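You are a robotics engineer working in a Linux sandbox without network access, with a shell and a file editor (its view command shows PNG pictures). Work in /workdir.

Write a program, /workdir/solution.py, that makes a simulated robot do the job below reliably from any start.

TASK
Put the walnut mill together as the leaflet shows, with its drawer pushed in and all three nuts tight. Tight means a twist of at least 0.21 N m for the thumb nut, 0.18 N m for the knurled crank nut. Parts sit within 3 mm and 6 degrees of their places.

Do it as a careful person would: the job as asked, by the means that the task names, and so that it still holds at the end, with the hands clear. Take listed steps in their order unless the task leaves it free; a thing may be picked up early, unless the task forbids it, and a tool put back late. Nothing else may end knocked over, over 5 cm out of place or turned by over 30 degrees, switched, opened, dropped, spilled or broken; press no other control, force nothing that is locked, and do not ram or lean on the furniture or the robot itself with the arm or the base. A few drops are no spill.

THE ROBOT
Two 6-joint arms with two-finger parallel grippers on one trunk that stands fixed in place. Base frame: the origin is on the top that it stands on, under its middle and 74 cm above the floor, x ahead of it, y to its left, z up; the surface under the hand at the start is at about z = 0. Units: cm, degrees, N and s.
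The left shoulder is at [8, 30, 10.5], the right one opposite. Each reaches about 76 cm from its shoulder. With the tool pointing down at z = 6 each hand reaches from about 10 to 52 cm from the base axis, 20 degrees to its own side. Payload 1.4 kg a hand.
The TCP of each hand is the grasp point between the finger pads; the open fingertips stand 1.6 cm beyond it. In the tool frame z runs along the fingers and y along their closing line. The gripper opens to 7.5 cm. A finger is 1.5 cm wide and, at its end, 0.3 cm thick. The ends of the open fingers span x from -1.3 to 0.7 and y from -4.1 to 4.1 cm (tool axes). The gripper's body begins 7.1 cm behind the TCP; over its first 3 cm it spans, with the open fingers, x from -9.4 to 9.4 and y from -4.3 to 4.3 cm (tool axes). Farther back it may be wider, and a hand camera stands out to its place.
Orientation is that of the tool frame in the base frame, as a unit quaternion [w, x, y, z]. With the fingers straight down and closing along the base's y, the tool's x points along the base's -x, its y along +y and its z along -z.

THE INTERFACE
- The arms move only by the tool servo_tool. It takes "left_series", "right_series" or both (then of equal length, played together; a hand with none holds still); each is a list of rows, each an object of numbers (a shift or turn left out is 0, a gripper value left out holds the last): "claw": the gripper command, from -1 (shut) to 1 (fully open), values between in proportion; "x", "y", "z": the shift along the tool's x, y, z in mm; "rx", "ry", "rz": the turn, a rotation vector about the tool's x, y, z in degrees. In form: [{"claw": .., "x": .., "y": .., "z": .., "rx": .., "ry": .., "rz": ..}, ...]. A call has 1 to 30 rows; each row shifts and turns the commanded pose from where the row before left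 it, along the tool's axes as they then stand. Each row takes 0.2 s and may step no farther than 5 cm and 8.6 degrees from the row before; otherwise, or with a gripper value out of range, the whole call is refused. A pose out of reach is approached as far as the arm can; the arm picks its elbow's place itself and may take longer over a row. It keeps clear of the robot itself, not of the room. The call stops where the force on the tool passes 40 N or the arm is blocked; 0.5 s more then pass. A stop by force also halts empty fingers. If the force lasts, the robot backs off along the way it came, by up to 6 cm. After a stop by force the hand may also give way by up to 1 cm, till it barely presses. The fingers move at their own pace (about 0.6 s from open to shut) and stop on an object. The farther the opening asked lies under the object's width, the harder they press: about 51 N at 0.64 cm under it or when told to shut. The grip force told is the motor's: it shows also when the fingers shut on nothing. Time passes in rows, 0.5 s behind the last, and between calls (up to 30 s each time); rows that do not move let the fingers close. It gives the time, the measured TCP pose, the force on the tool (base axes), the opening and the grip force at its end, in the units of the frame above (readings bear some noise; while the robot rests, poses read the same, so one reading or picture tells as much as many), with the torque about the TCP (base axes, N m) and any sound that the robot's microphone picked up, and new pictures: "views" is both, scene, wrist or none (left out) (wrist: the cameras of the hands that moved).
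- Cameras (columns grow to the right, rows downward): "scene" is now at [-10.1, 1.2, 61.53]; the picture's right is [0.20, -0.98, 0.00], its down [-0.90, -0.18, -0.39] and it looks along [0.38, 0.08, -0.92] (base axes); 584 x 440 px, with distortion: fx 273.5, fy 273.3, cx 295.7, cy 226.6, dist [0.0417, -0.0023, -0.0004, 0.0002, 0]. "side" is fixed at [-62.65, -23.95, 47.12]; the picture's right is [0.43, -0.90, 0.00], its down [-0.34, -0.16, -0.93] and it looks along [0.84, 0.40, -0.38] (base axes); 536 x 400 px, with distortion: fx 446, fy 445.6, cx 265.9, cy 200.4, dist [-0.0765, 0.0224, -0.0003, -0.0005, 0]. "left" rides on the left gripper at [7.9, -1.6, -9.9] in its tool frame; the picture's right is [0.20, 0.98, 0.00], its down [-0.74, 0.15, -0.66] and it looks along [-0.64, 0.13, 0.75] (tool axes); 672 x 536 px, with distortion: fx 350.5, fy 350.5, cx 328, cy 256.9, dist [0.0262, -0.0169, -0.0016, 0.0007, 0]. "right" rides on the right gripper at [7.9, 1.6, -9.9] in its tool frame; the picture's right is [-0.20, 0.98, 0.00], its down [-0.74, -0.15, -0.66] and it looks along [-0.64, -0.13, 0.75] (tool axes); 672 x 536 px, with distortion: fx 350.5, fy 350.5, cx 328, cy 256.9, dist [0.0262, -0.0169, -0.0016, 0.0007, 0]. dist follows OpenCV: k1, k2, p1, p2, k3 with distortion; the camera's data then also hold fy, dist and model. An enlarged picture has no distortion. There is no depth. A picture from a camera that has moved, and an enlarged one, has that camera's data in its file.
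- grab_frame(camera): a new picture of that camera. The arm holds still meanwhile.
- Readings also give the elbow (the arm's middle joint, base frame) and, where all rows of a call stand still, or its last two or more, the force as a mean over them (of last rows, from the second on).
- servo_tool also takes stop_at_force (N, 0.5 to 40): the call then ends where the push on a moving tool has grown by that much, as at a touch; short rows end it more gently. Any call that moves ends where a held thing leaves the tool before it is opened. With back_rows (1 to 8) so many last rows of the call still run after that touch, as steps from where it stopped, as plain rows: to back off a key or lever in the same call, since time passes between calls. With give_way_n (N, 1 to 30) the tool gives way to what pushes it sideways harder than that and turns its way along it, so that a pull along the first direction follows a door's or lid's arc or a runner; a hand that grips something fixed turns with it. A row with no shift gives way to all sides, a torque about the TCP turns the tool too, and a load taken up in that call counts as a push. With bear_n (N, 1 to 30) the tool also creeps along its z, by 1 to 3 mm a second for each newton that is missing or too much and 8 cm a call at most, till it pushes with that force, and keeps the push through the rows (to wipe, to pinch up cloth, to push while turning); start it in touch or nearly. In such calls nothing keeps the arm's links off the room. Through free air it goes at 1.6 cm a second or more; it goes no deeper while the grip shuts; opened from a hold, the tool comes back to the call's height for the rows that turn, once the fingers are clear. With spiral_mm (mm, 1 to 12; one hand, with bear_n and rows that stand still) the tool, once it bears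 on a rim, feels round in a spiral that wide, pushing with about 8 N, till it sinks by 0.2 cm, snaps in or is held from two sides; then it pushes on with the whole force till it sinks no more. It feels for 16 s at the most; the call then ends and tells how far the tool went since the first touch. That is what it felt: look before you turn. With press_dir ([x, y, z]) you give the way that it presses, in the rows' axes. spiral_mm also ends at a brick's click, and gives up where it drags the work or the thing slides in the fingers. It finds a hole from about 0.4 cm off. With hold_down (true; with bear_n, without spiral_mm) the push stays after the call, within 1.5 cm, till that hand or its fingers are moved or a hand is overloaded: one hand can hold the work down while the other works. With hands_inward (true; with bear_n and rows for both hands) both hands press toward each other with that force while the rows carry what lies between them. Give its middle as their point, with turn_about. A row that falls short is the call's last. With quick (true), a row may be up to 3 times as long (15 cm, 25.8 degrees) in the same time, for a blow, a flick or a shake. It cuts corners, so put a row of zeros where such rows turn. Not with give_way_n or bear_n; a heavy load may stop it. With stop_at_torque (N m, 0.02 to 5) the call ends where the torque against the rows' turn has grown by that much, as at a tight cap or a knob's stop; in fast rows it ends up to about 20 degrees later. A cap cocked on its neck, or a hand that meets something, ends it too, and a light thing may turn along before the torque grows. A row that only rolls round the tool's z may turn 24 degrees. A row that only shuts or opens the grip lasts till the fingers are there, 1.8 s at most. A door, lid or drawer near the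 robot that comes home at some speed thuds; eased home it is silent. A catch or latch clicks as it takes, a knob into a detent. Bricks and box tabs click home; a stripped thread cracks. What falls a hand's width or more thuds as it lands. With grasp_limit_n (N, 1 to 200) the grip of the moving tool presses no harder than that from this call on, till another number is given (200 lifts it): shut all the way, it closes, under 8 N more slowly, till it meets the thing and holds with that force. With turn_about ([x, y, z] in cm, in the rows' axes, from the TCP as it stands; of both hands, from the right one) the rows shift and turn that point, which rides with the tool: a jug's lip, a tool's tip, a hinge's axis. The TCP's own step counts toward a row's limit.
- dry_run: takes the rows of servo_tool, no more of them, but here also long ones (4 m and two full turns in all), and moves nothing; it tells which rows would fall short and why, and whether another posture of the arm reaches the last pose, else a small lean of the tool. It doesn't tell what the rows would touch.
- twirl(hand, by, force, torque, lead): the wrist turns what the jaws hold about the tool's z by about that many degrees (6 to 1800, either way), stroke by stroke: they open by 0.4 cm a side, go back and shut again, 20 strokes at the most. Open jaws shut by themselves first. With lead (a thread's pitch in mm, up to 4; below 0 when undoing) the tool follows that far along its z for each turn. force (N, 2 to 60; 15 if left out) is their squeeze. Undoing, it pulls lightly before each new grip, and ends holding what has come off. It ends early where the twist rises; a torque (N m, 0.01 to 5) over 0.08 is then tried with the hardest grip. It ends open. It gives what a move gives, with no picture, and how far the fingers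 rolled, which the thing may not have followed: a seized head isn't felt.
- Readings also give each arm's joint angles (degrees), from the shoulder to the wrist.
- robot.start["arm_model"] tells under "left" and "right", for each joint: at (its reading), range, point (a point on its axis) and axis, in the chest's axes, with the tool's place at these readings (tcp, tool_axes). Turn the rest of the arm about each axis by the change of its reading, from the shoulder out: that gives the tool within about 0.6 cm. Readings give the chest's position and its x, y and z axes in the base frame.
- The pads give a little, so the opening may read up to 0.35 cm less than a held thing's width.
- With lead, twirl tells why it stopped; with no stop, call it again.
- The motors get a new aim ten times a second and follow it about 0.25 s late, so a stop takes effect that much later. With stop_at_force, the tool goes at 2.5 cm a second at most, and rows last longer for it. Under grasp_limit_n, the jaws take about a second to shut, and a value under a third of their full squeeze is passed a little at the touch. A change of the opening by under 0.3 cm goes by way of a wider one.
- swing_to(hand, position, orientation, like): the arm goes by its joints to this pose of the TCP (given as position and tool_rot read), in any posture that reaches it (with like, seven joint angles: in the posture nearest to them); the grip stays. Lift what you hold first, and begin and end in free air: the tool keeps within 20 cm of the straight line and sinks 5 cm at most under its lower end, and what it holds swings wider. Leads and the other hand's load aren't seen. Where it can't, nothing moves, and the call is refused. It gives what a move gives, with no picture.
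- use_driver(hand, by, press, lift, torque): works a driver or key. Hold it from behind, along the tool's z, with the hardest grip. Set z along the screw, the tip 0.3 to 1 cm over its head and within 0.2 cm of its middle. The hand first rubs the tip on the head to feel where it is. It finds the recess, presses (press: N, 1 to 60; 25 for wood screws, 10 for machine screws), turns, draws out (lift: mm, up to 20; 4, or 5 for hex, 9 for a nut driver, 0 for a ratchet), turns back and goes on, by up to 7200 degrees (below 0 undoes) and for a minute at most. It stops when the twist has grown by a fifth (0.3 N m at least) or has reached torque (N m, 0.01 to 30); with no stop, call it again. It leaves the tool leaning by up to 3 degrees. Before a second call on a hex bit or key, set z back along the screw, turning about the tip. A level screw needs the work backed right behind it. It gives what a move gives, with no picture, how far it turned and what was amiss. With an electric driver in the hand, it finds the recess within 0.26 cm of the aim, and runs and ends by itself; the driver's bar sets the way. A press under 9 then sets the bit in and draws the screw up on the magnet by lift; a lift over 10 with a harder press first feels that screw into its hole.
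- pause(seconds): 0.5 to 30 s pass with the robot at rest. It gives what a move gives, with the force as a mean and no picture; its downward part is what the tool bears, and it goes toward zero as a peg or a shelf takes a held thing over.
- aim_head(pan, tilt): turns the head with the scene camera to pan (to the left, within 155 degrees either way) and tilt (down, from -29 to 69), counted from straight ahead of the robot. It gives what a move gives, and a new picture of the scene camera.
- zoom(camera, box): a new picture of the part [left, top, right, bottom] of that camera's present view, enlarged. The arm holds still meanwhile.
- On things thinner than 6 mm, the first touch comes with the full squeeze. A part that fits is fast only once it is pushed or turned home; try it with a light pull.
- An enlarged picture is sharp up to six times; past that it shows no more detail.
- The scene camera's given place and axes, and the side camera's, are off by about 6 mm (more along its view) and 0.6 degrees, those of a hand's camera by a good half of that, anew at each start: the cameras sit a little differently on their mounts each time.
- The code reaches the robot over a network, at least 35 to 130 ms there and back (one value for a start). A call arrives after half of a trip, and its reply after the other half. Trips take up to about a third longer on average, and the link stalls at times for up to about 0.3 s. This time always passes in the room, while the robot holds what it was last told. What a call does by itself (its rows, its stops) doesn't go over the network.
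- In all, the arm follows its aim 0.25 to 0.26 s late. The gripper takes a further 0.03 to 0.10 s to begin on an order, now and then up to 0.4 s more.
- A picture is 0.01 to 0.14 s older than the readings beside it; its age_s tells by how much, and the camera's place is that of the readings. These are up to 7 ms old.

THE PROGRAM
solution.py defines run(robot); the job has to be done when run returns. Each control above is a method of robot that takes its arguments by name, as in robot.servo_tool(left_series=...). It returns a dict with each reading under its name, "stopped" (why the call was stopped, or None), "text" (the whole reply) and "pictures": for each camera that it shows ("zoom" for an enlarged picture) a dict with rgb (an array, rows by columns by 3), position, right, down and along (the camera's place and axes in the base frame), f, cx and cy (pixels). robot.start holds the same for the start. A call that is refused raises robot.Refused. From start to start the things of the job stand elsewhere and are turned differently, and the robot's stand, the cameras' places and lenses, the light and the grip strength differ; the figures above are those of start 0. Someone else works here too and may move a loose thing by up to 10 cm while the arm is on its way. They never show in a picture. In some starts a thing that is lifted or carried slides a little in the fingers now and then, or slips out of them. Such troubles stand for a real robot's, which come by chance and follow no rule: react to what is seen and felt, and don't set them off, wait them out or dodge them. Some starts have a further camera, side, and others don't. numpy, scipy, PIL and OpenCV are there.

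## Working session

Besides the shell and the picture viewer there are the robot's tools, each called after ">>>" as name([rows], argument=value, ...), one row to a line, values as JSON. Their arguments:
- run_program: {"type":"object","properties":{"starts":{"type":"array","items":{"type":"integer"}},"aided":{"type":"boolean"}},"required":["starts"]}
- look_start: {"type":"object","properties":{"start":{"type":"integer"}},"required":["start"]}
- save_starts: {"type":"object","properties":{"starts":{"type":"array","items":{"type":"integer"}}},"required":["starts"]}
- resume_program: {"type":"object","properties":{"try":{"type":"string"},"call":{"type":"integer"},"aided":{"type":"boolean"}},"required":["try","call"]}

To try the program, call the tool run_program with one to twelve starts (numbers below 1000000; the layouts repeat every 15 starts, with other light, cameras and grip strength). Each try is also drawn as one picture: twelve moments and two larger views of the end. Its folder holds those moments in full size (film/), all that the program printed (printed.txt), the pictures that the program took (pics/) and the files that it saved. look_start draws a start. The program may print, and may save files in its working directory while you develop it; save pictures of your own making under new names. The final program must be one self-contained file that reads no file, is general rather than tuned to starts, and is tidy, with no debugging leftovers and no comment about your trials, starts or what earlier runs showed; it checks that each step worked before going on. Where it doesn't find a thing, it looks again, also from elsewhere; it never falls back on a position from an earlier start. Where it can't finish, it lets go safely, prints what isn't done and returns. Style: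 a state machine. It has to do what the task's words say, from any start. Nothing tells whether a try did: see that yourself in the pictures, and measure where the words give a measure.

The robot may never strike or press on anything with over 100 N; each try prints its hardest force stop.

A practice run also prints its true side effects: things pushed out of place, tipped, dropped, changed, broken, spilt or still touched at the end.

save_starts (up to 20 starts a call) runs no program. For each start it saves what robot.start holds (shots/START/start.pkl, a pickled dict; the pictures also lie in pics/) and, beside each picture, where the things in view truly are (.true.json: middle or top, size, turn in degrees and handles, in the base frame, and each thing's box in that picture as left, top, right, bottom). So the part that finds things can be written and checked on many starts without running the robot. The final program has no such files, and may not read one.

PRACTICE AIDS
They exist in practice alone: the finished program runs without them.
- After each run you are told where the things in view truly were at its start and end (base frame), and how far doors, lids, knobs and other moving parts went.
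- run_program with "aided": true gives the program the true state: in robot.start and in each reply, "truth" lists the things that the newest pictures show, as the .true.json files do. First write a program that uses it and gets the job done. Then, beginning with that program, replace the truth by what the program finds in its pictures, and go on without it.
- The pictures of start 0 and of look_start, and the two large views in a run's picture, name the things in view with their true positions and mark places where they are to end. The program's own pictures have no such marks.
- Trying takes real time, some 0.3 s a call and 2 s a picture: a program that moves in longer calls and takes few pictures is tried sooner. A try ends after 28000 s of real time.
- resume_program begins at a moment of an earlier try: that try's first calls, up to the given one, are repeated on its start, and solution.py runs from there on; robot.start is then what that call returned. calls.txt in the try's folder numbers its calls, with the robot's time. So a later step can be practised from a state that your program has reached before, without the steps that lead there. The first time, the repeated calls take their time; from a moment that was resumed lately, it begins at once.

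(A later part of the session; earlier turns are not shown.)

```bash
cd /workdir; cat src/s40_arm.py src/s45_kinds.py
```

```text
# ----------------------------------------------------------------------------
# The robot: its cameras, and its arms with their rough shapes.
# ----------------------------------------------------------------------------

FULL_OPENING = 7.5
PAD = vec(-0.25, 0, 1.05)
# A finger's sections: z, its x at the straight and the sloping edge, its y at the inner and the outer face.
FINGER_SECTIONS = np.array([(-6.3, 0.43, -7.5, 0.43, 2.97), (-0.96, 0.46, -3.09, 0.07, 0.75), (1.6, 0.46, -0.7, 0, 0.28)])


def finger_shape(sign):
    rims = [[(x0, sign * y0, z), (x1, sign * y0, z), (x1, sign * y1, z), (x0, sign * y1, z)]
            for z, x0, x1, y0, y1 in FINGER_SECTIONS]
    return Shape(Prism(*rims[:2]), Prism(*rims[1:]), vague=[box(9, 9, (-9, -4.6)), box((-9, -4.5), 9, 9)])


def finger_balls():
    """Points on both shut fingers, each with the room it should keep: x, y, z, radius, side."""
    out = []
    for z, count in ((1.6, 3), (0.9, 3), (0.1, 4), (-0.96, 4), (-2.1, 5), (-3.4, 5), (-4.8, 5), (-6.3, 5)):
        x0, x1, y0, y1 = (np.interp(z, FINGER_SECTIONS[:, 0], column) for column in FINGER_SECTIONS.T[1:])
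        out += [(x, sign * y, z, 0.09 * (1.6 - z), sign)
                for x in np.linspace(x0, x1, count) for y in (y0, y1) for sign in (1, -1)]
    return np.array(out)


def ball_rows(*rows):
    """Spheres in rows of (link, first centre, last centre, radius, count): x, y, z, radius, link."""
    return np.array([(*centre, radius, link) for link, first, last, radius, count in rows
                     for centre in np.linspace(first, last, count)])


def arm_balls(side):
    lens = vec(8.6, -1.7 if side == "left" else 1.7, -10.8)
    return ball_rows(
        (0, (0, 0, -7.5), (1.5, 0, 0.5), 4.9, 3), (1, (0, 0, 5), (0, 0, 18), 3.9, 5),
        (1, (0, 0, 22), (0, 0, 26.4), 5.2, 2), (2, (0.5, 0, 5), (5, 0, 5.5), 5.4, 2), (2, (10, 0, 6), (19, 0, 6), 3.3, 4),
        (3, (0, 0, 0), (0, 0, 0), 4.6, 1), (3, (3, 0, -3.5), (6.5, 0, -7.4), 3.7, 3), (4, (0, 0, 0), (3, 0, 0), 3.5, 2),
        (5, (0, 0, -2), (0, 0, -6), 3.4, 3),
        *[(6, (x, -4.2, -8.2), (x, 4.2, -8.2), 1.6, 5) for x in (-8.3, -5.6, -2.9, -0.2)],
        (6, (-0.5, 0, -11), lens - (2.5, 0, 0), 1.2, 4), (6, lens, lens, 2.2, 1))


FINGERS = {sign: finger_shape(sign) for sign in (1, -1)}
FINGER_BALLS = finger_balls()
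ARM_BALLS = {side: arm_balls(side) for side in SIDES}
POLE_BALLS = ball_rows((0, (0, 0, 1), (0, 0, 4), 5.6, 2), (0, (0, 0, 8.5), (0, 0, 8.5), 4.2, 1),
                       (0, (0, 0, 11), (-17, 0, 53), 2.3, 17))


def ball_centres(side, q):
    """The arm's spheres in one or many postures."""
    balls = ARM_BALLS[side]
    return np.concatenate([apply(frame, balls[balls[:, 4] == k, :3]) for k, frame in enumerate(links(side, q))], -2)


def camera_pose(shot):
    u, _, v = np.linalg.svd(np.array([shot["right"], shot["down"], shot["along"]], float).T)
    return pose(u @ v, shot["position"])


class Camera(Frame):
    def __init__(self, robot, name, mount, local):
        super().__init__(mount, local)
        self.robot, self.name = robot, name
        self.view = self.develop(robot.start["pictures"][name])

    def develop(self, shot):
        rgb, centre = np.asarray(shot["rgb"]), (shot["cx"], shot["cy"])
        if "dist" not in shot:
            return Picture(rgb, shot["f"], centre, self)
        lens, ideal = (np.array([[shot["f"], 0, centre[0]], [0, f, centre[1]], [0, 0, 1]]) for f in (shot["fy"], shot["f"]))
        rgb, filled = (cv2.undistort(image, lens, np.array(shot["dist"], float), None, ideal)
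                       for image in (rgb, np.full(rgb.shape[:2], 255, np.uint8)))
        picture = Picture(rgb, shot["f"], centre, self)
        picture.masked = cv2.dilate((filled < 255).astype(np.uint8), np.ones((9, 9), np.uint8))
        return picture

    def whole(self):
        return self.develop(self.robot.grab_frame(camera=self.name)["pictures"][self.name])

    def enlarged(self, low, high):
        part = [int(v) for v in (*np.maximum(low, 0), *np.minimum(high, self.view.size))]
        return self.develop(self.robot.zoom(camera=self.name, box=part)["pictures"]["zoom"])

    def close_up(self, point, radius):
        """An enlarged picture of a ball around a point, or the whole view if that is as good."""
        pixel, depth = self.view.project(point)
        size = self.view.size
        half = size * max(radius * self.view.focal / depth / size[1], 1 / 12)
        if half[0] > 0.42 * size[0]:
            return self.whole()
        middle = np.clip(pixel, half, size - half)
        return self.enlarged(middle - half, middle + half)


class Arm:
    """One arm. Its poses are true ones; aim is the pose that the motors were last told."""

    def __init__(self, robot, side, base):
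        self.robot, self.side = robot, side
        self.aim = read_tool(robot.start, side)
        self.hand = Hand(side, base, self.aim)
        self.camera = Camera(robot, side, self.hand, inverse(self.aim) @ camera_pose(robot.start["pictures"][side]))
        self.camera.loosen((0.2, 0.2, 0.4), 0.25)
        self.fingers = {sign: Body(shape, self.hand) for sign, shape in FINGERS.items()}
        self.bulk = Body(None, base)
        self.held = None
        self.note(robot.start)

    def note(self, reply):
        self.reply = reply
        self.hand.read(read_tool(reply, self.side))
        self.width = reply[self.side + "_gripper_width"]
        for sign, finger in self.fingers.items():
            finger.local = shift(y=sign * self.width / 2)
        self.bulk.shape = Balls(ball_centres(self.side, self.posture), ARM_BALLS[self.side][:, 3])

    @property
    def posture(self):
        return solve(self.side, self.hand.world)

    @property
    def pad(self):
        return apply(self.hand.world, PAD)

    @property
    def lag(self):
        """How far the pads stay off their aim; contact shows in it, as the joints are soft."""
        return apply(self.hand.reading, PAD) - apply(self.aim, PAD)

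    def send(self, aims, openings=(), **options):
        return play({self: aims}, openings, **options)

    def aims_along(self, poses, step=4.0):
        aims = [self.aim]
        for goal in map(self.hand.reading_for, poses):
            start = aims[-1]
            distance, angle = gap(start, goal)
            count = max(1, math.ceil(max(distance / step, angle / 8.0)))
            aims += [blend(start, goal, (k + 1) / count) for k in range(count)]
        return aims[1:]

    def press(self, *poses, step=0.25, **options):
        """Moves through poses where the hand or its load may touch something."""
        return self.send(self.aims_along(poses, step), **options)

    def move(self, *poses, step=1.5, **options):
        """Moves through poses in free air and eases out. Tells whether it arrived."""
        aims = self.aims_along(poses, step)
        before = aims[-2] if len(aims) > 1 else self.aim
        if gap(before, aims[-1])[0] > 0.4:
            aims[-1:-1] = [blend(before, aims[-1], share) for share in (0.6, 0.9)]
        arrived = self.send(aims, **options) and norm(self.lag) < (1.6 if self.held else 0.7)
        if arrived:
            self.aim = self.hand.reading
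        return arrived

    def open(self, opening):
        self.send([self.aim], [opening])

    def shut(self, force=200):
        self.send([self.aim] * 2, [0.0], grasp_limit_n=force)


def play(moves, openings=(), **options):
    """Plays one row for each aim of each arm, with the opening of the same number. Tells whether it went through."""
    for first in range(0, len(next(iter(moves.values()))), 30):
        series = {}
        for arm, aims in moves.items():
            aims = aims[first:first + 30]
            rows = series[arm.side + "_series"] = [row_between(a, b) for a, b in zip([arm.aim, *aims], aims)]
            for row, opening in zip(rows, openings[first:]):
                if opening is not None:
                    row["claw"] = float(np.clip(2 * opening / FULL_OPENING - 1, -1, 1))
        reply = arm.robot.servo_tool(**series, **options)
        stopped = reply["stopped"] or "short" in reply["text"]
        for arm, aims in moves.items():
            arm.note(reply)
            arm.aim = arm.hand.reading if stopped else aims[first:first + 30][-1]
        if stopped:
            return False
    return True


# ----------------------------------------------------------------------------
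# How each part can lie and be held.
# ----------------------------------------------------------------------------

ROUND = np.arange(0, 360, 10)
LEANS = np.arange(-180, 180, 5)


class Kind:
    """A kind of part.

    turns: the turns about its axis that make no difference to a hand.
    pinches: where the pads may hold it: (pose with y along the closing line, width, how poor a hold it is).
    tips: how it can lie on the table, as turns from upright; the usual way comes first.
    """

    def __init__(self, name, shape, turns, pinches, tips):
        self.name, self.shape, self.pinches = name, shape, pinches
        self.turns = rot_z(np.array(turns, float))
        self.rests = [moved(tip, -UP * apply(tip, shape.corners)[:, 2].min()) for tip in tips]

    @cached_property
    def grasps(self):
        """The tool's poses on the part, with their widths and costs."""
        found = []
        for pinch, width, cost in self.pinches:
            tools = pinch @ rot_y(-LEANS) @ DOWN @ shift(*-PAD)
            fingers = FINGER_BALLS[:, :3] + np.outer(FINGER_BALLS[:, 4], (0, width / 2 + 0.3, 0))
            palm = ARM_BALLS["left"][ARM_BALLS["left"][:, 4] == 6]
            room = self.shape.distance(apply(tools, palm[:, :3]).reshape(-1, 3)).reshape(len(tools), -1) - palm[:, 3]
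            clear = ~self.shape.contains(apply(tools, fingers)).any(1) & (room.min(1) > 0.8)
            found += [(tool, width, cost) for tool in tools[clear]]
        return [np.array(column) for column in zip(*found)]


def both_ways(*pinches):
    return [(at @ rot_z(angle), width, cost) for at, width, cost in pinches for angle in (0, 180)]


def across(width, *heights):
    """Pinches across a round part; the first height is the best."""
    return [(shift(z=z), width, 0.3 * k) for k, z in enumerate(heights)]


UPRIGHT, UPSIDE_DOWN, ON_EDGE = np.eye(4), rot_y(180), rot_y(90)
KNOB = shift(0, -6.2, 2.4)
KNOB_PINCHES = [(KNOB @ rot_y(angle) @ rot_z(90), 1.8, 0.0) for angle in range(0, 360, 15)]
KINDS = {kind.name: kind for kind in (
    Kind("base", BASE, [0], [], [UPRIGHT]),
    Kind("block", BLOCK, [0, 90, 180, 270], [], [UPRIGHT]),
    Kind("drawer", DRAWER, [0],
         both_ways(*[(shift(x, -4.03, 3.3), 1.15, 0.1 * abs(x)) for x in (-1.5, 0, 1.5)],
                   *[(flat_pose(x, -0.8, 90, 2.8), 0.35, 0.4) for x in (-4.22, 4.22)], (KNOB @ rot_z(90), 1.8, 1.5)),
         [UPRIGHT, UPSIDE_DOWN @ rot_x(3), ON_EDGE @ rot_z(-4.4), rot_y(-90) @ rot_z(4.4), rot_x(-90)]),
    Kind("burr ring", RING, [0, 180],
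         [(flat_pose(0, 0, angle, 1.8), 5.2, 0.0) for angle in range(0, 180, 15)]
         + [(rot_z(angle) @ shift(0, y, 1.8), 0.75, 0.7) for angle in range(0, 180, 15) for y in (-2.22, 2.22)]
         + [(shift(z=0.6) @ rot_z(90), 5.2, 1.0)],
         [UPRIGHT, UPSIDE_DOWN, ON_EDGE]),
    Kind("spindle", SPINDLE, ROUND, across(1.2, 9.0, 10.2, 11.4, 7.8), [rot_y(96.5)]),
    Kind("hopper", HOPPER, ROUND, [(shift(0, y, 4.95), 0.3, 0.0) for y in (-4.15, 4.15)] + [(shift(z=0.5), 6.6, 2.0)],
         [UPRIGHT, UPSIDE_DOWN, rot_y(76.6)]),
    Kind("bridge", BRIDGE, [0, 180], [(shift(x, 0, 0.95), 3.0, 0.15 * abs(x)) for x in (-2.5, 0, 2.5)],
         [UPRIGHT, rot_x(90)]),
    Kind("bushing", BUSHING, ROUND, across(2.6, 1.98, 1.2), [UPRIGHT, UPSIDE_DOWN, ON_EDGE]),
    Kind("thumb nut", THUMB_NUT, ROUND, across(2.96, 1.05, 0.4), [UPRIGHT, UPSIDE_DOWN, ON_EDGE]),
    Kind("crank", CRANK, [0],
         both_ways((shift(0, 0, 0.92), 2.6, 0.0), (shift(2.8, 0, 0.9), 1.64, 0.2),
                   *[(flat_pose(8.25, 0, angle, 3.0), 2.52, 1.5) for angle in range(0, 180, 20)]),
         [UPRIGHT, rot_y(158.5), rot_x(90), rot_x(-90)]),
    Kind("crank nut", CRANK_NUT, ROUND, across(2.54, 1.05, 0.4), [UPRIGHT, UPSIDE_DOWN, ON_EDGE]))}
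DRAWER_BY_KNOB = Kind("drawer", DRAWER, [0], KNOB_PINCHES, [UPRIGHT])


class Part(Body):
    def __init__(self, kind, base):
        super().__init__(kind.shape, base)
        self.kind = kind
        self.found = False
```

```bash
cd /workdir; cat src/s50_plan.py
```

```text
# ----------------------------------------------------------------------------
# Planning: clearances, ways through the air, and which hand holds a part how.
# ----------------------------------------------------------------------------

GRID_LOW, GRID_CELLS = vec(-30, -85, 0), (131, 171, 50)
STAND_OFF = 6.0
SPARE_OPENINGS = (2.6, 1.4)
RELAY_COST = 5.0


def strain(side, q):
    """How poor postures are; infinite where they are out of reach."""
    room = joint_room(side, q)
    cost = 2 * np.maximum(1 - room / 20, 0) ** 2 + (q[..., 4] / 70) ** 4 + 0.3 * (q[..., 5] / 100) ** 2
    folded = np.linalg.norm(links(side, q)[4][..., :2, 3] - ROOT[side][:2], axis=-1) < 7
    return np.where((room > 5) & ~folded, cost + np.maximum(-q[..., 1] / 25 - 1, 0) ** 2, np.inf)


def way_out(tools):
    """The direction in which open fingers leave what they held: between backward and upward."""
    y, z = tools[..., :3, 1], tools[..., :3, 2]
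    way = 0.9 * (UP - y * y[..., 2:]) - z
    return way / np.linalg.norm(way, axis=-1, keepdims=True)


def off_segment(points, a, b):
    a, ray = a[..., None, :], (b - a)[..., None, :]
    share = np.clip(((points - a) * ray).sum(-1, keepdims=True) / (ray ** 2).sum(-1, keepdims=True), 0, 1)
    return np.linalg.norm(points - a - share * ray, axis=-1)


class Room:
    """All that an arm must keep clear of."""

    def __init__(self, arms, parts):
        self.arms, self.parts = arms, parts
        self.rest = {side: vec(0, -35, 100, 55, 0, 0) for side in SIDES}
        self.set_clutter(np.zeros(GRID_CELLS[:2]))

    def set_clutter(self, heights):
        grid = np.moveaxis(np.indices(GRID_CELLS, np.float32), 0, -1) + GRID_LOW.astype(np.float32)
        solid = grid[..., 2] < heights[..., None]
        for ball in POLE_BALLS:
            near = tuple(slice(max(int(c) - 7, 0), int(c) + 8) for c in ball[:3] - GRID_LOW)
            solid[near] |= np.linalg.norm(grid[near] - ball[:3], axis=-1) < ball[3]
        self.heights, self.clutter = heights, ndimage.distance_transform_edt(~solid).astype(np.float32) - 0.3

    def distance(self, points, ignore=()):
        """From the clutter and the parts that no hand holds."""
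        near = ndimage.map_coordinates(self.clutter, (points - GRID_LOW).T, order=1, mode="nearest")
        for part in self.parts:
            if part.found and part not in ignore and not isinstance(part.parent, Hand):
                close = np.flatnonzero(cdist(points, [part.middle])[:, 0] < part.shape.radius + 7)
                near[close] = np.minimum(near[close], part.distance(points[close]))
        return near

    def other_arm(self, arm, resting):
        other = self.arms[SIDES[1 - SIDES.index(arm.side)]]
        q = self.rest[other.side] if resting else other.posture
        fingers = apply(forward(other.side, q), [(-2.5, 0, -4.5), (-0.7, 0, -0.3)])
        return Balls(np.vstack([ball_centres(other.side, q), fingers]),
                     np.r_[ARM_BALLS[other.side][:, 3] + 1.5, 3.8 + other.width / 2, 1.6 + other.width / 2])

    def clearance(self, arm, q, opening, ignore=(), load=None, other=None):
        """For many postures, the room left to the fingertips, the rest of the fingers, the arm, and the load."""
        frames = links(arm.side, q)
        tools = frames[-1]
        spread = np.multiply.outer(np.broadcast_to(opening, len(q)) / 2, FINGER_BALLS[:, 4])
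        fingers = apply(tools, FINGER_BALLS[:, :3]) + spread[..., None] * tools[:, None, :3, 1]
        balls = ARM_BALLS[arm.side][5:]
        load = np.zeros((0, 3)) if load is None else load
        points = np.concatenate([fingers, ball_centres(arm.side, q)[:, 5:], apply(tools, load)], 1)
        radii = np.r_[FINGER_BALLS[:, 3], balls[:, 3] + 0.5, np.zeros(len(load))]
        group = np.r_[FINGER_BALLS[:, 2] < 0, np.full(len(balls), 2), np.full(len(load), 3)]
        flat = points.reshape(-1, 3)
        other = other or self.other_arm(arm, resting=True)
        near = np.minimum(self.distance(flat, ignore), other.distance(flat)).reshape(len(q), -1)
        shoulder, elbow = frames[1][:, :3, 3], frames[2][:, :3, 3]
        own = np.minimum(off_segment(points, shoulder * (1, 1, 0), shoulder) - 6.5, off_segment(points, shoulder, elbow) - 4.5)
        own[:, len(FINGER_BALLS) + np.flatnonzero(balls[:, 4] < 4)] = np.inf
        near = np.minimum(np.minimum(near, own), points[..., 2]) - radii
        return np.stack([near[:, group == k].min(1, initial=9.0) for k in range(4)], 1)

    def cost(self, arm, stages, cost=0.0, ignore=(), other=None):
        """How poor each of many sequences is; a stage is (tool poses, openings, room wanted)."""
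        count = len(stages[0][0])
        cost = cost + np.zeros(count)
        postures, worst = np.zeros((len(stages), count, 6)), np.zeros((2, count))
        alive = np.flatnonzero(np.isfinite(cost))
        for q, (tools, _, _) in zip(postures, stages):
            q[alive] = solve(arm.side, tools[alive])
            alive = alive[joint_room(arm.side, q[alive]) > 5]
        for q in postures:
            worst[0, alive] = np.maximum(worst[0, alive], strain(arm.side, q[alive]))
        for q, (_, opening, wanted) in zip(postures, stages):
            alive = alive[np.isfinite(worst[:, alive]).all(0)]
            for some in np.array_split(alive, 1 + len(alive) // 200) if len(alive) else ():
                room = self.clearance(arm, q[some], np.broadcast_to(opening, count)[some], ignore, other=other) - wanted
                crowding = np.exp(-np.maximum(room[:, :3], 0) / (0.3, 0.5, 1.2)) @ (1.0, 2.0, 2.5)
                worst[1, some] = np.maximum(worst[1, some], np.where(room.min(1) > 0, crowding, np.inf))
        total = np.full(count, np.inf)
        total[alive] = (cost + worst.sum(0))[alive]
        return total

    def viewpoint(self, arm, point, radius, rise=(10, 35), unlike=None, screens=()):
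        """A pose from which the hand's camera sees a ball around a point, at an angle to another line of sight."""
        count = 2500
        azimuth, distance = RANDOM.uniform(0, 360, count), RANDOM.uniform(22, 60, count)
        sight = shift(*point) @ rot_z(azimuth) @ rot_x(90 + RANDOM.uniform(*rise, count))
        sight = moved(sight, -distance[:, None] * sight[:, :3, 2])
        aside = rot_z(RANDOM.uniform(-100, 100, count)) @ rot_y(RANDOM.uniform(-22, 22, count)) @ rot_x(-20)
        tools = sight @ aside @ inverse(arm.camera.local)
        cost = 0.03 * distance + 0.01 * np.linalg.norm(solve(arm.side, tools) - arm.posture, axis=1)
        if unlike is not None:
            cost += 6 * (sight[:, :2, 2] @ unit(unlike[:2])) ** 4
        other = self.other_arm(arm, resting=False)
        cost = self.cost(arm, [(tools, FULL_OPENING, 4.0)], cost, other=other)
        best = [k for k in np.argsort(cost)[:80] if np.isfinite(cost[k])]
        targets = point + RANDOM.normal(size=(40, 3)) * radius / 2.5
        for k in best:
            hidden = other.blocks(targets, sight[k, :3, 3])
            for body in screens:
                back = inverse(body.world)
                hidden |= body.shape.blocks(apply(back, targets), apply(back, sight[k, :3, 3]))
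            cost[k] += 10 * hidden.mean()
        return tools[min(best, key=cost.__getitem__)] if best else None

    def route(self, arm, goal):
        """Postures from where the arm is to a goal posture, as clear as can be had; None if there are none."""
        load = apply(arm.held.local, arm.held.shape.skin) if arm.held else None
        other, start = self.other_arm(arm, resting=False), arm.posture
        weights = vec(0.6, 0.6, 0.5, 0.3, 0.25, 0.12)

        def room_at(q):
            return self.clearance(arm, q, arm.width, load=load, other=other).min(1)

        def leg_cost(a, b):
            length = norm((b - a) * weights)
            room = room_at(np.linspace(a, b, 3 + int(length / 1.2)))
            return length * (1 + 25 * np.mean(np.maximum(1 - room / 3.5, 0) ** 2)) + 1e-6 if room.min() > least else np.inf

        least = min(0.8, room_at(np.array([start, goal])).min() - 0.15)
        for count in (40, 120, 300):
            via = start + (goal - start) * np.clip(RANDOM.uniform(-0.3, 1.3, (count, 1)), 0, 1)
            via[:, 1:4] += (vec(-15, 85, 60) - via[:, 1:4]) * RANDOM.uniform(0, 1, (count, 1))
            via += RANDOM.normal(size=via.shape) * math.sqrt(count)
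            via = np.clip(via, JOINT_LOW[arm.side] + 7, JOINT_HIGH[arm.side] - 7)
            via = via[(room_at(via) > 1.5) & (strain(arm.side, via) < 3)]
            nodes = np.vstack([start, goal, via])
            costs = cdist(nodes * weights, nodes * weights) + 1e-6
            known = np.zeros(costs.shape, bool)
            for _ in range(4 * count):
                lengths, next_node = dijkstra(np.where(known, costs, 2.0 * costs) + 2, indices=1, return_predecessors=True)
                if not np.isfinite(lengths[0]):
                    break
                path = [0]
                while path[-1] != 1:
                    path.append(next_node[path[-1]])
                new = [(a, b) for a, b in zip(path, path[1:]) if not known[a, b]]
                if not new:
                    return nodes[path]
                for a, b in new:
                    costs[a, b] = costs[b, a] = leg_cost(nodes[a], nodes[b])
                    known[a, b] = known[b, a] = True
        return None


class Holds:
    """For each grasp of a kind, the best way for one arm to have it on a part that is at one of some poses.

    The part must be free to travel from there by the given offsets, and the open hand to come and go.
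    """

    def __init__(self, room, arm, kind, poses, offsets, wanted=True, ignore=()):
        tools, widths, _ = kind.grasps
        places = np.array([place @ twin for place in poses for twin in kind.turns])
        at = (places[:, None] @ tools).reshape(-1, 4, 4)
        width, way = np.tile(widths, len(places)), way_out(at)
        allowed = np.where(np.tile(np.broadcast_to(wanted, len(tools)), len(places)), 0.0, np.inf)
        carried = room.cost(arm, [(moved(at, offset), width, 0.0) for offset in offsets], allowed, ignore)
        costs = []
        for k, spare in enumerate(SPARE_OPENINGS):
            opening = np.minimum(width + spare, FULL_OPENING)
            stages = [(moved(at, back * way), opening, 0.2 * back) for back in (0, 1.5, 3.5, STAND_OFF)]
            costs.append(room.cost(arm, stages, 0.5 * carried + 0.5 * k, ignore))
        costs = np.reshape(costs, (-1, len(tools)))
        best = costs.argmin(0)
        self.cost, self.place = costs.min(0), places[best % len(places)]
        self.tool = self.place @ tools
        self.width = widths
        self.opening = np.minimum(widths + np.take(SPARE_OPENINGS, best // len(places)), FULL_OPENING)


class Carry:
    """One arm takes a part and brings it to its seat, or to a spot on the table where it can be taken better."""

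    def __init__(self, arm, part, pick, drop, grasp, cost, final):
        self.arm, self.part, self.cost, self.final = arm, part, cost, final
        self.grip = inverse(part.world) @ pick.tool[grasp]
        self.width, self.opening = pick.width[grasp], pick.opening[grasp]
        self.goal, self.release = drop.tool[grasp] @ inverse(self.grip), drop.opening[grasp]


LIFT = [UP * 2.0, UP * 5.0]


def free_spots(room, part, keep_clear=()):
    """Poses of a part on the open table between the arms, the roomiest first."""
    xy = np.array([(x, y, 0.5) for x in range(14, 50, 2) for y in range(-30, 31, 2)], float)
    space = room.distance(xy, [part])
    for other in room.parts:
        if other.found and other is not part:
            space = np.minimum(space, cdist(xy[:, :2], apply(other.world, other.shape.skin)[:, :2]).min(1))
    if len(keep_clear):
        space = np.minimum(space, cdist(xy[:, :2], keep_clear[:, :2]).min(1) - 3)
    reach = np.max([np.linalg.norm(xy[:, :2] - ROOT[side][:2], axis=1) for side in SIDES], 0)
    merit = np.minimum(space - part.shape.radius, 6) - 0.2 * np.maximum(reach - 42, 0) - 0.02 * abs(xy[:, 0] - 26)
    merit[space < 0.6 * part.shape.radius + 1.5] = -np.inf
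    spots = []
    while len(spots) < 6 and np.isfinite(merit.max()):
        spots.append(xy[merit.argmax()])
        merit[np.linalg.norm(xy - spots[-1], axis=1) < 9] = -np.inf
    return spots


def lying_poses(room, part, spot, rests):
    """The ways in which a part fits on a spot."""
    poses = []
    for rest in rests:
        period = 360 // len(part.kind.turns) if abs(rest[2, 2]) > 0.99 else 360
        for yaw in range(0, period, 30):
            place = rot_z(yaw) @ rest
            place = moved(place, (spot - apply(place, part.shape.middle)) * (1, 1, 0))
            if room.distance(apply(place, part.shape.skin), [part]).min() > 1.5:
                poses.append(place)
    return poses


def plan_carry(room, part, seats, offsets, kind=None, lift=LIFT, keep_clear=(), ignore=()):
    """The first carry of the best plan that brings a part to one of the seats, or just away if there are none."""
    kind, ignore = kind or part.kind, [part, *ignore]
    arms, poorness = list(room.arms.values()), kind.grasps[2]
    picks = [Holds(room, arm, kind, [part.world], lift, ignore=ignore) for arm in arms]
    to_take = np.array([holds.cost for holds in picks]) + poorness
    if not np.isfinite(to_take.min()):
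        return None
    to_seat = np.full(to_take.shape, np.inf)
    plans = []

    def consider(drops, onward, final):
        total = to_take + [holds.cost for holds in drops] + onward
        k, grasp = np.unravel_index(total.argmin(), total.shape)
        if np.isfinite(total[k, grasp]):
            plans.append(Carry(arms[k], part, picks[k], drops[k], grasp, total[k, grasp], final))

    if len(seats):
        drops = [Holds(room, arm, kind, seats, offsets, ignore=ignore) for arm in arms]
        to_seat = np.array([holds.cost for holds in drops])
        consider(drops, to_seat + poorness, True)
        to_seat = 2 * to_seat + poorness
        if not np.isfinite(to_seat.min()):
            return None
    floor = to_take.min() + (RELAY_COST + (to_seat + poorness).min() if len(seats) else 0)
    usual = angle_between(part.world[2, :3], kind.rests[0][2, :3]) < 30 or len(kind.rests) == 1
    wanted = (to_take < to_take.min() + 2) | (to_seat < to_seat.min() + 3) | (not usual)
    stops = []
    for spot in free_spots(room, part, keep_clear):
        if plans and min(plan.cost for plan in plans) < floor + 3:
            break
        stops += [[Holds(room, arm, kind, [place], LIFT[1:], some, ignore) for arm, some in zip(arms, wanted)]
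                  for place in lying_poses(room, part, spot, kind.rests[:1] if usual else kind.rests)]
        ease = np.array([[holds.cost for holds in stop] for stop in stops]).reshape(-1, *to_take.shape)
        in_hand, onward = to_seat, np.zeros(len(stops))
        for _ in range(3 if len(seats) else 0):
            onward = RELAY_COST + (ease + poorness + in_hand).min((1, 2))
            in_hand = np.minimum(to_seat, (ease + onward[:, None, None]).min(0, initial=np.inf))
        for stop, rest_cost in zip(stops, onward):
            consider(stop, rest_cost, False)
    return min(plans, key=lambda plan: plan.cost, default=None)
```

```bash
cd /workdir; cat src/s70_skills.py src/s80_job.py
```

```text
# ----------------------------------------------------------------------------
# Skills: looking, travelling, taking, lowering and letting go.
# ----------------------------------------------------------------------------

SEEN = 0.42


class Setback(Exception):
    """A step did not go as it should."""


class Worker:
    def __init__(self, robot):
        self.robot = robot
        self.table = Frame()
        self.arms = {side: Arm(robot, side, self.table) for side in SIDES}
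        self.head = Frame(self.table, camera_pose(robot.start["pictures"]["scene"]))
        self.scene = Camera(robot, "scene", self.head, np.eye(4)).loosen((0.4, 0.4, 0.7), 0.45)
        self.parts = [Part(KINDS[name], self.table) for name in (*KINDS, "thumb nut")]
        self.mill = self.part("base")
        self.room = Room(self.arms, self.parts)
        self.watcher = None

    def part(self, name):
        return next(part for part in self.parts if part.kind.name == name)

    def partner(self, arm):
        return next(other for other in self.arms.values() if other is not arm)

    @property
    def occluders(self):
        own = [body for arm in self.arms.values() for body in (*arm.fingers.values(), arm.bulk)]
        pole = Body(Balls(POLE_BALLS[:, :3], POLE_BALLS[:, 3] - 0.4), self.table)
        return [part for part in self.parts if part.found] + own + [pole]

    def turn_head(self, pan, tilt):
        shot = self.robot.aim_head(pan=pan, tilt=tilt)["pictures"]["scene"]
        self.head.local = camera_pose(shot)
        self.scene.loosen(0.03, 0.1)

    def calibrate(self, arm):
        """Finds the hand camera's true place from how it sees the fingers."""
        for opening in (FULL_OPENING, 4.0):
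            arm.open(opening)
            picture = arm.camera.close_up(apply(arm.hand.world, (0, 0, -1)), 5.0)
            fit = Fit([(picture, finger) for finger in arm.fingers.values()]).search()
            fit.accept() if fit.support() > SEEN else fit.undo()

    def match(self, pictures, needed, extra=()):
        """Fits the needed bodies, and what else shows, to pictures. Tells whether the needed ones are there."""
        fit = Fit([(picture, body) for picture in pictures for body in (*needed, *extra)], self.occluders).search()
        if min(fit.support(body) for body in needed) < SEEN:
            fit.undo()
            return False
        fit.sights = [sight for sight in fit.sights if sight.body in needed or sight.matched.mean() > SEEN]
        fit.refine((1.5,)).accept()
        return True

    def views(self, arm, point, radius, wide=True):
        """Pictures of a point from the head and from a hand."""
        pictures = [self.scene.close_up(point, radius + 2), arm.camera.close_up(point, radius)]
        if wide and pictures[-1].focal > 1.5 * arm.camera.view.focal:
            pictures.append(arm.camera.whole())
        if self.watcher not in (None, arm):
            pictures.insert(1, self.watcher.camera.close_up(point, max(radius + 1, 7.0)))
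        return pictures

    def watch(self, arm, point, radius):
        """Has the other hand look at a point, from another side than this arm's camera."""
        helper = self.partner(arm)
        goal = self.room.viewpoint(helper, point, radius, unlike=point - arm.camera.place)
        if goal is not None:
            self.travel(helper, goal, FULL_OPENING)
            others = [part for part in self.parts if part.found and part is not self.mill and part is not arm.held]
            if self.match([helper.camera.close_up(self.mill.middle, 16)], [self.mill], others):
                self.watcher = helper

    def see(self, arm, part, point=None, radius=None, wide=True):
        """Looks at a part and what is around it. Tells whether it is about where it was thought to be."""
        point = part.middle if point is None else point
        pictures = self.views(arm, point, radius or part.shape.radius + 1.5, wide)
        extra = [other for other in self.parts if other.found and other is not part and norm(other.middle - point) < 30]
        self.mill.loosen_flat(0.02, 0.1)
        for along, about in ((0.02, 0.2), (0.25, 3.0), (0.6, 9.0)):
            if part.parent is self.table:
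                part.loosen_flat(along, about)
            else:
                part.loosen(along, about, shift(*(arm.pad if arm.held is part else part.middle)))
            if self.match(pictures, [part], [*extra, *arm.fingers.values()]):
                return True
        return False

    def travel(self, arm, goal, opening=None):
        """Goes through the air to a pose."""
        if arm is self.watcher:
            self.watcher = None
        route = self.room.route(arm, solve(arm.side, goal))
        if route is None:
            raise Setback(f"the {arm.side} arm finds no clear way")
        poses = []
        for a, b in zip(route, route[1:]):
            count = math.ceil(max(abs(b - a).max() / 5, gap(forward(arm.side, a), forward(arm.side, b))[0] / 2.6)) + 1
            share = np.arange(1, count + 1) / count
            poses += list(forward(arm.side, a + np.outer(share - 0.08 * np.sin(2 * math.pi * share), b - a)))
        if not arm.move(*poses, step=4.5, openings=[None] * (len(poses) // 2) + [opening]):
            raise Setback(f"the {arm.side} arm was stopped on its way")

    def park(self, arm):
        if abs(arm.posture - self.room.rest[arm.side]).max() > 8:
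            self.travel(arm, forward(arm.side, self.room.rest[arm.side]))

    def settle(self, arm, goal, point=PAD, within=0.04):
        """Corrects the small errors that the joints' friction leaves at a point of the tool."""
        for _ in range(5):
            if norm((apply(goal, point) - apply(arm.hand.world, point)) * (1, 1, 0.5)) < within:
                return
            arm.move(blend(arm.hand.world, goal, 0.8))

    def reach(self, arm, part, grip, opening):
        """Brings the open fingers around a part."""

        def before(back):
            return moved(part.world @ grip, back * way_out(part.world @ grip))

        self.travel(arm, before(STAND_OFF), opening)
        for back, radius in ((1.8, 6.0), (0.0, 4.0)):
            if not self.see(arm, part, radius=max(radius, part.shape.radius + 1), wide=back > 0):
                raise Setback(f"the {part.kind.name} is not where it was")
            if not arm.move(before(back + 0.4 * STAND_OFF * (back > 0)), before(back)):
                raise Setback(f"the fingers met something beside the {part.kind.name}")
        self.settle(arm, before(0), within=0.08)

    def grasp(self, arm, part, width):
        arm.shut()
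        if not -0.45 < arm.width - width < 0.35:
            raise Setback(f"the fingers missed the {part.kind.name}")
        arm.held = part.put(arm.hand).loosen(0.12, 1.5, arm.hand.world @ shift(*PAD))

    def lift(self, arm, offset):
        arm.move(moved(arm.hand.world, offset))
        if not self.see(arm, arm.held, wide=False):
            raise Setback(f"the {arm.held.kind.name} is not in the hand")

    def let_go(self, arm, parent, opening):
        """Opens the fingers and draws them away."""
        if arm.held:
            arm.held.put(parent)
            arm.held = None
        arm.open(opening)
        tool = arm.hand.world
        arm.move(moved(tool, way_out(tool)), moved(tool, STAND_OFF * way_out(tool)))

    def pass_gate(self, arm, target, play, mouth):
        """Gets the held part into a close fit that begins at the pose target(), by light taps around it."""
        part = arm.held

        def tool_at(offset):
            return moved(target(), offset) @ inverse(part.local)

        def offset():
            return part.place - target()[:3, 3]

        misses = []
        for attempt in range(20):
            if attempt % 5 == 0:
                for above in (0.9, 0.35)[bool(offset()[2] < 0.9):]:
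                    arm.move(tool_at(UP * above), step=0.8)
                    if not self.see(arm, part, radius=mouth, wide=above > 0.5):
                        raise Setback(f"the {part.kind.name} is not in the hand")
            aside = next_guess(misses, play)
            self.settle(arm, tool_at(aside + 0.25 * UP), part.local[:3, 3], within=max(0.6 * play, 0.05))
            arm.press(tool_at(aside - 0.55 * UP), step=0.15)
            if -0.35 < offset()[2] < -0.1:
                arm.press(tool_at(aside - 1.2 * UP), step=0.15)
            if offset()[2] < -0.3:
                return
            misses.append(offset() * (1, 1, 0))
            arm.press(tool_at(aside + 0.3 * UP))
        raise Setback(f"the {part.kind.name} does not go on")


def next_guess(misses, play):
    """Where a hole most likely is, around its expected place, after taps that missed it."""
    steps = np.arange(-0.4, 0.41, 0.025)
    places = np.array([(x, y, 0) for x in steps for y in steps])
    chance = (1 + (places ** 2).sum(1) / 0.1 ** 2) ** -2
    for miss in misses:
        chance *= 1 - 0.9 * np.exp(-(np.linalg.norm(places - miss, axis=1) / play) ** 4)
    return places[(np.exp(-0.5 * (cdist(places, places) / 0.05) ** 2) @ chance).argmax()]


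# ----------------------------------------------------------------------------
# The job, as a state machine. Each state returns the next one.
# ----------------------------------------------------------------------------


class Step:
    """One step of the leaflet: a part goes to a seat on a holder.

    At each gate a close fit begins: (height above the seat, play, the part that it fits).
    """

    def __init__(self, name, holder, seat, mouth, *gates):
        self.name, self.holder, self.seat, self.mouth, self.gates = name, holder, seat, mouth, gates
        self.hover = gates[0][0] + 1.3 if gates else 0.0


STEPS = (
    Step("drawer", "base", shift(0, -2.2, 1.5), 8.0),
    Step("burr ring", "base", shift(z=9.8), 4.5, (0.8, 0.08, "base")),
    Step("spindle", "base", shift(z=6.6), 8.0, (5.2, 1.0, "base"), (2.0, 0.15, "burr ring"), (1.2, 0.08, "base")),
    Step("hopper", "base", shift(z=10.6), 6.0, (10.9, 0.6, "base"), (1.2, 0.08, "burr ring")),
    Step("bridge", "base", shift(z=16.0), 7.0, (5.5, 0.5, "spindle"), (3.9, 0.3, "spindle"), (2.8, 0.08, "base")),
    Step("bushing", "base", shift(z=16.0), 3.0,
         (5.5, 0.3, "spindle"), (3.9, 0.1, "spindle"), (3.2, 0.08, "spindle"), (1.0, 0.08, "bridge")),
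    Step("thumb nut", "base", shift(POSTS[0], 0, 17.0), 2.8, (1.8, 0.08, "base")),
    Step("thumb nut", "base", shift(POSTS[1], 0, 17.0), 2.8, (1.8, 0.08, "base")),
    Step("crank", "spindle", shift(z=12.6), 5.0, (2.3, 0.13, "spindle"), (0.7, 0.05, "spindle")),
    Step("crank nut", "spindle", shift(z=13.4), 2.8, (1.5, 0.08, "spindle")))


class Job(Worker):
    def __init__(self, robot):
        super().__init__(robot)
        self.done = 0
        self.carry = self.seat = None

    @property
    def step(self):
        return STEPS[self.done]

    def prepare(self):
        for arm in self.arms.values():
            self.calibrate(arm)
        self.turn_head(0, 60)
        return self.survey

    def choose(self):
        step = self.step
        loose = [part for part in self.parts if part.kind.name == step.name and part.parent is self.table]
        holder = self.part(step.holder)
        offsets = [UP * height for height in np.linspace(0, step.hover, 2 + int(step.hover / 4))]
        plans = [plan_carry(self.room, part, [holder.world @ step.seat], offsets) for part in loose]
        self.carry = min(filter(None, plans), key=lambda plan: plan.cost)
        self.seat = Frame(holder).put(holder if self.carry.final else self.table, self.carry.goal)
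        return self.fetch

    def fetch(self):
        carry = self.carry
        self.park(self.partner(carry.arm))
        self.reach(carry.arm, carry.part, carry.grip, carry.opening)
        self.grasp(carry.arm, carry.part, carry.width)
        self.lift(carry.arm, LIFT[-1])
        return self.insert if carry.final else self.set_down

    def set_down(self):
        arm, part = self.carry.arm, self.carry.part
        self.travel(arm, moved(self.seat.world, LIFT[-1]) @ inverse(part.local))
        for height in (1.5, 0.15):
            self.see(arm, part)
            arm.move(moved(self.seat.world, UP * height) @ inverse(part.local))
        arm.press(moved(self.seat.world, UP * -0.15) @ inverse(part.local))
        self.let_go(arm, self.table, self.carry.release)
        part.put(self.table, self.seat.world).loosen_flat(0.3, 3)
        self.see(arm, part)
        return self.choose

    def above_seat(self, height, guide):
        """The pose at a height above the seat, on the axis of the guiding part."""
        place = moved(self.seat.world, UP * height)
        if guide is not self.mill:
            axis = guide.world[:3, 2]
            place[:3, 3] = guide.place + axis * (place[2, 3] - guide.place[2]) / axis[2]
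        return place

    def insert(self):
        arm, part, step = self.carry.arm, self.carry.part, self.step
        self.travel(arm, moved(self.seat.world, UP * step.hover) @ inverse(part.local))
        self.watch(arm, part.middle - UP * step.hover / 2, step.mouth)
        for height, play, guide in step.gates:
            if part.place[2] - self.seat.place[2] > height - 0.3:
                self.pass_gate(arm, lambda: self.above_seat(height, self.part(guide)), play, step.mouth)
        arm.press(self.above_seat(-0.6, self.part(guide)) @ inverse(part.local))
        self.let_go(arm, self.mill, self.carry.release)
        part.loosen(0.15, 1.5)
        self.see(arm, part)
        self.done += 1
        return self.choose
```

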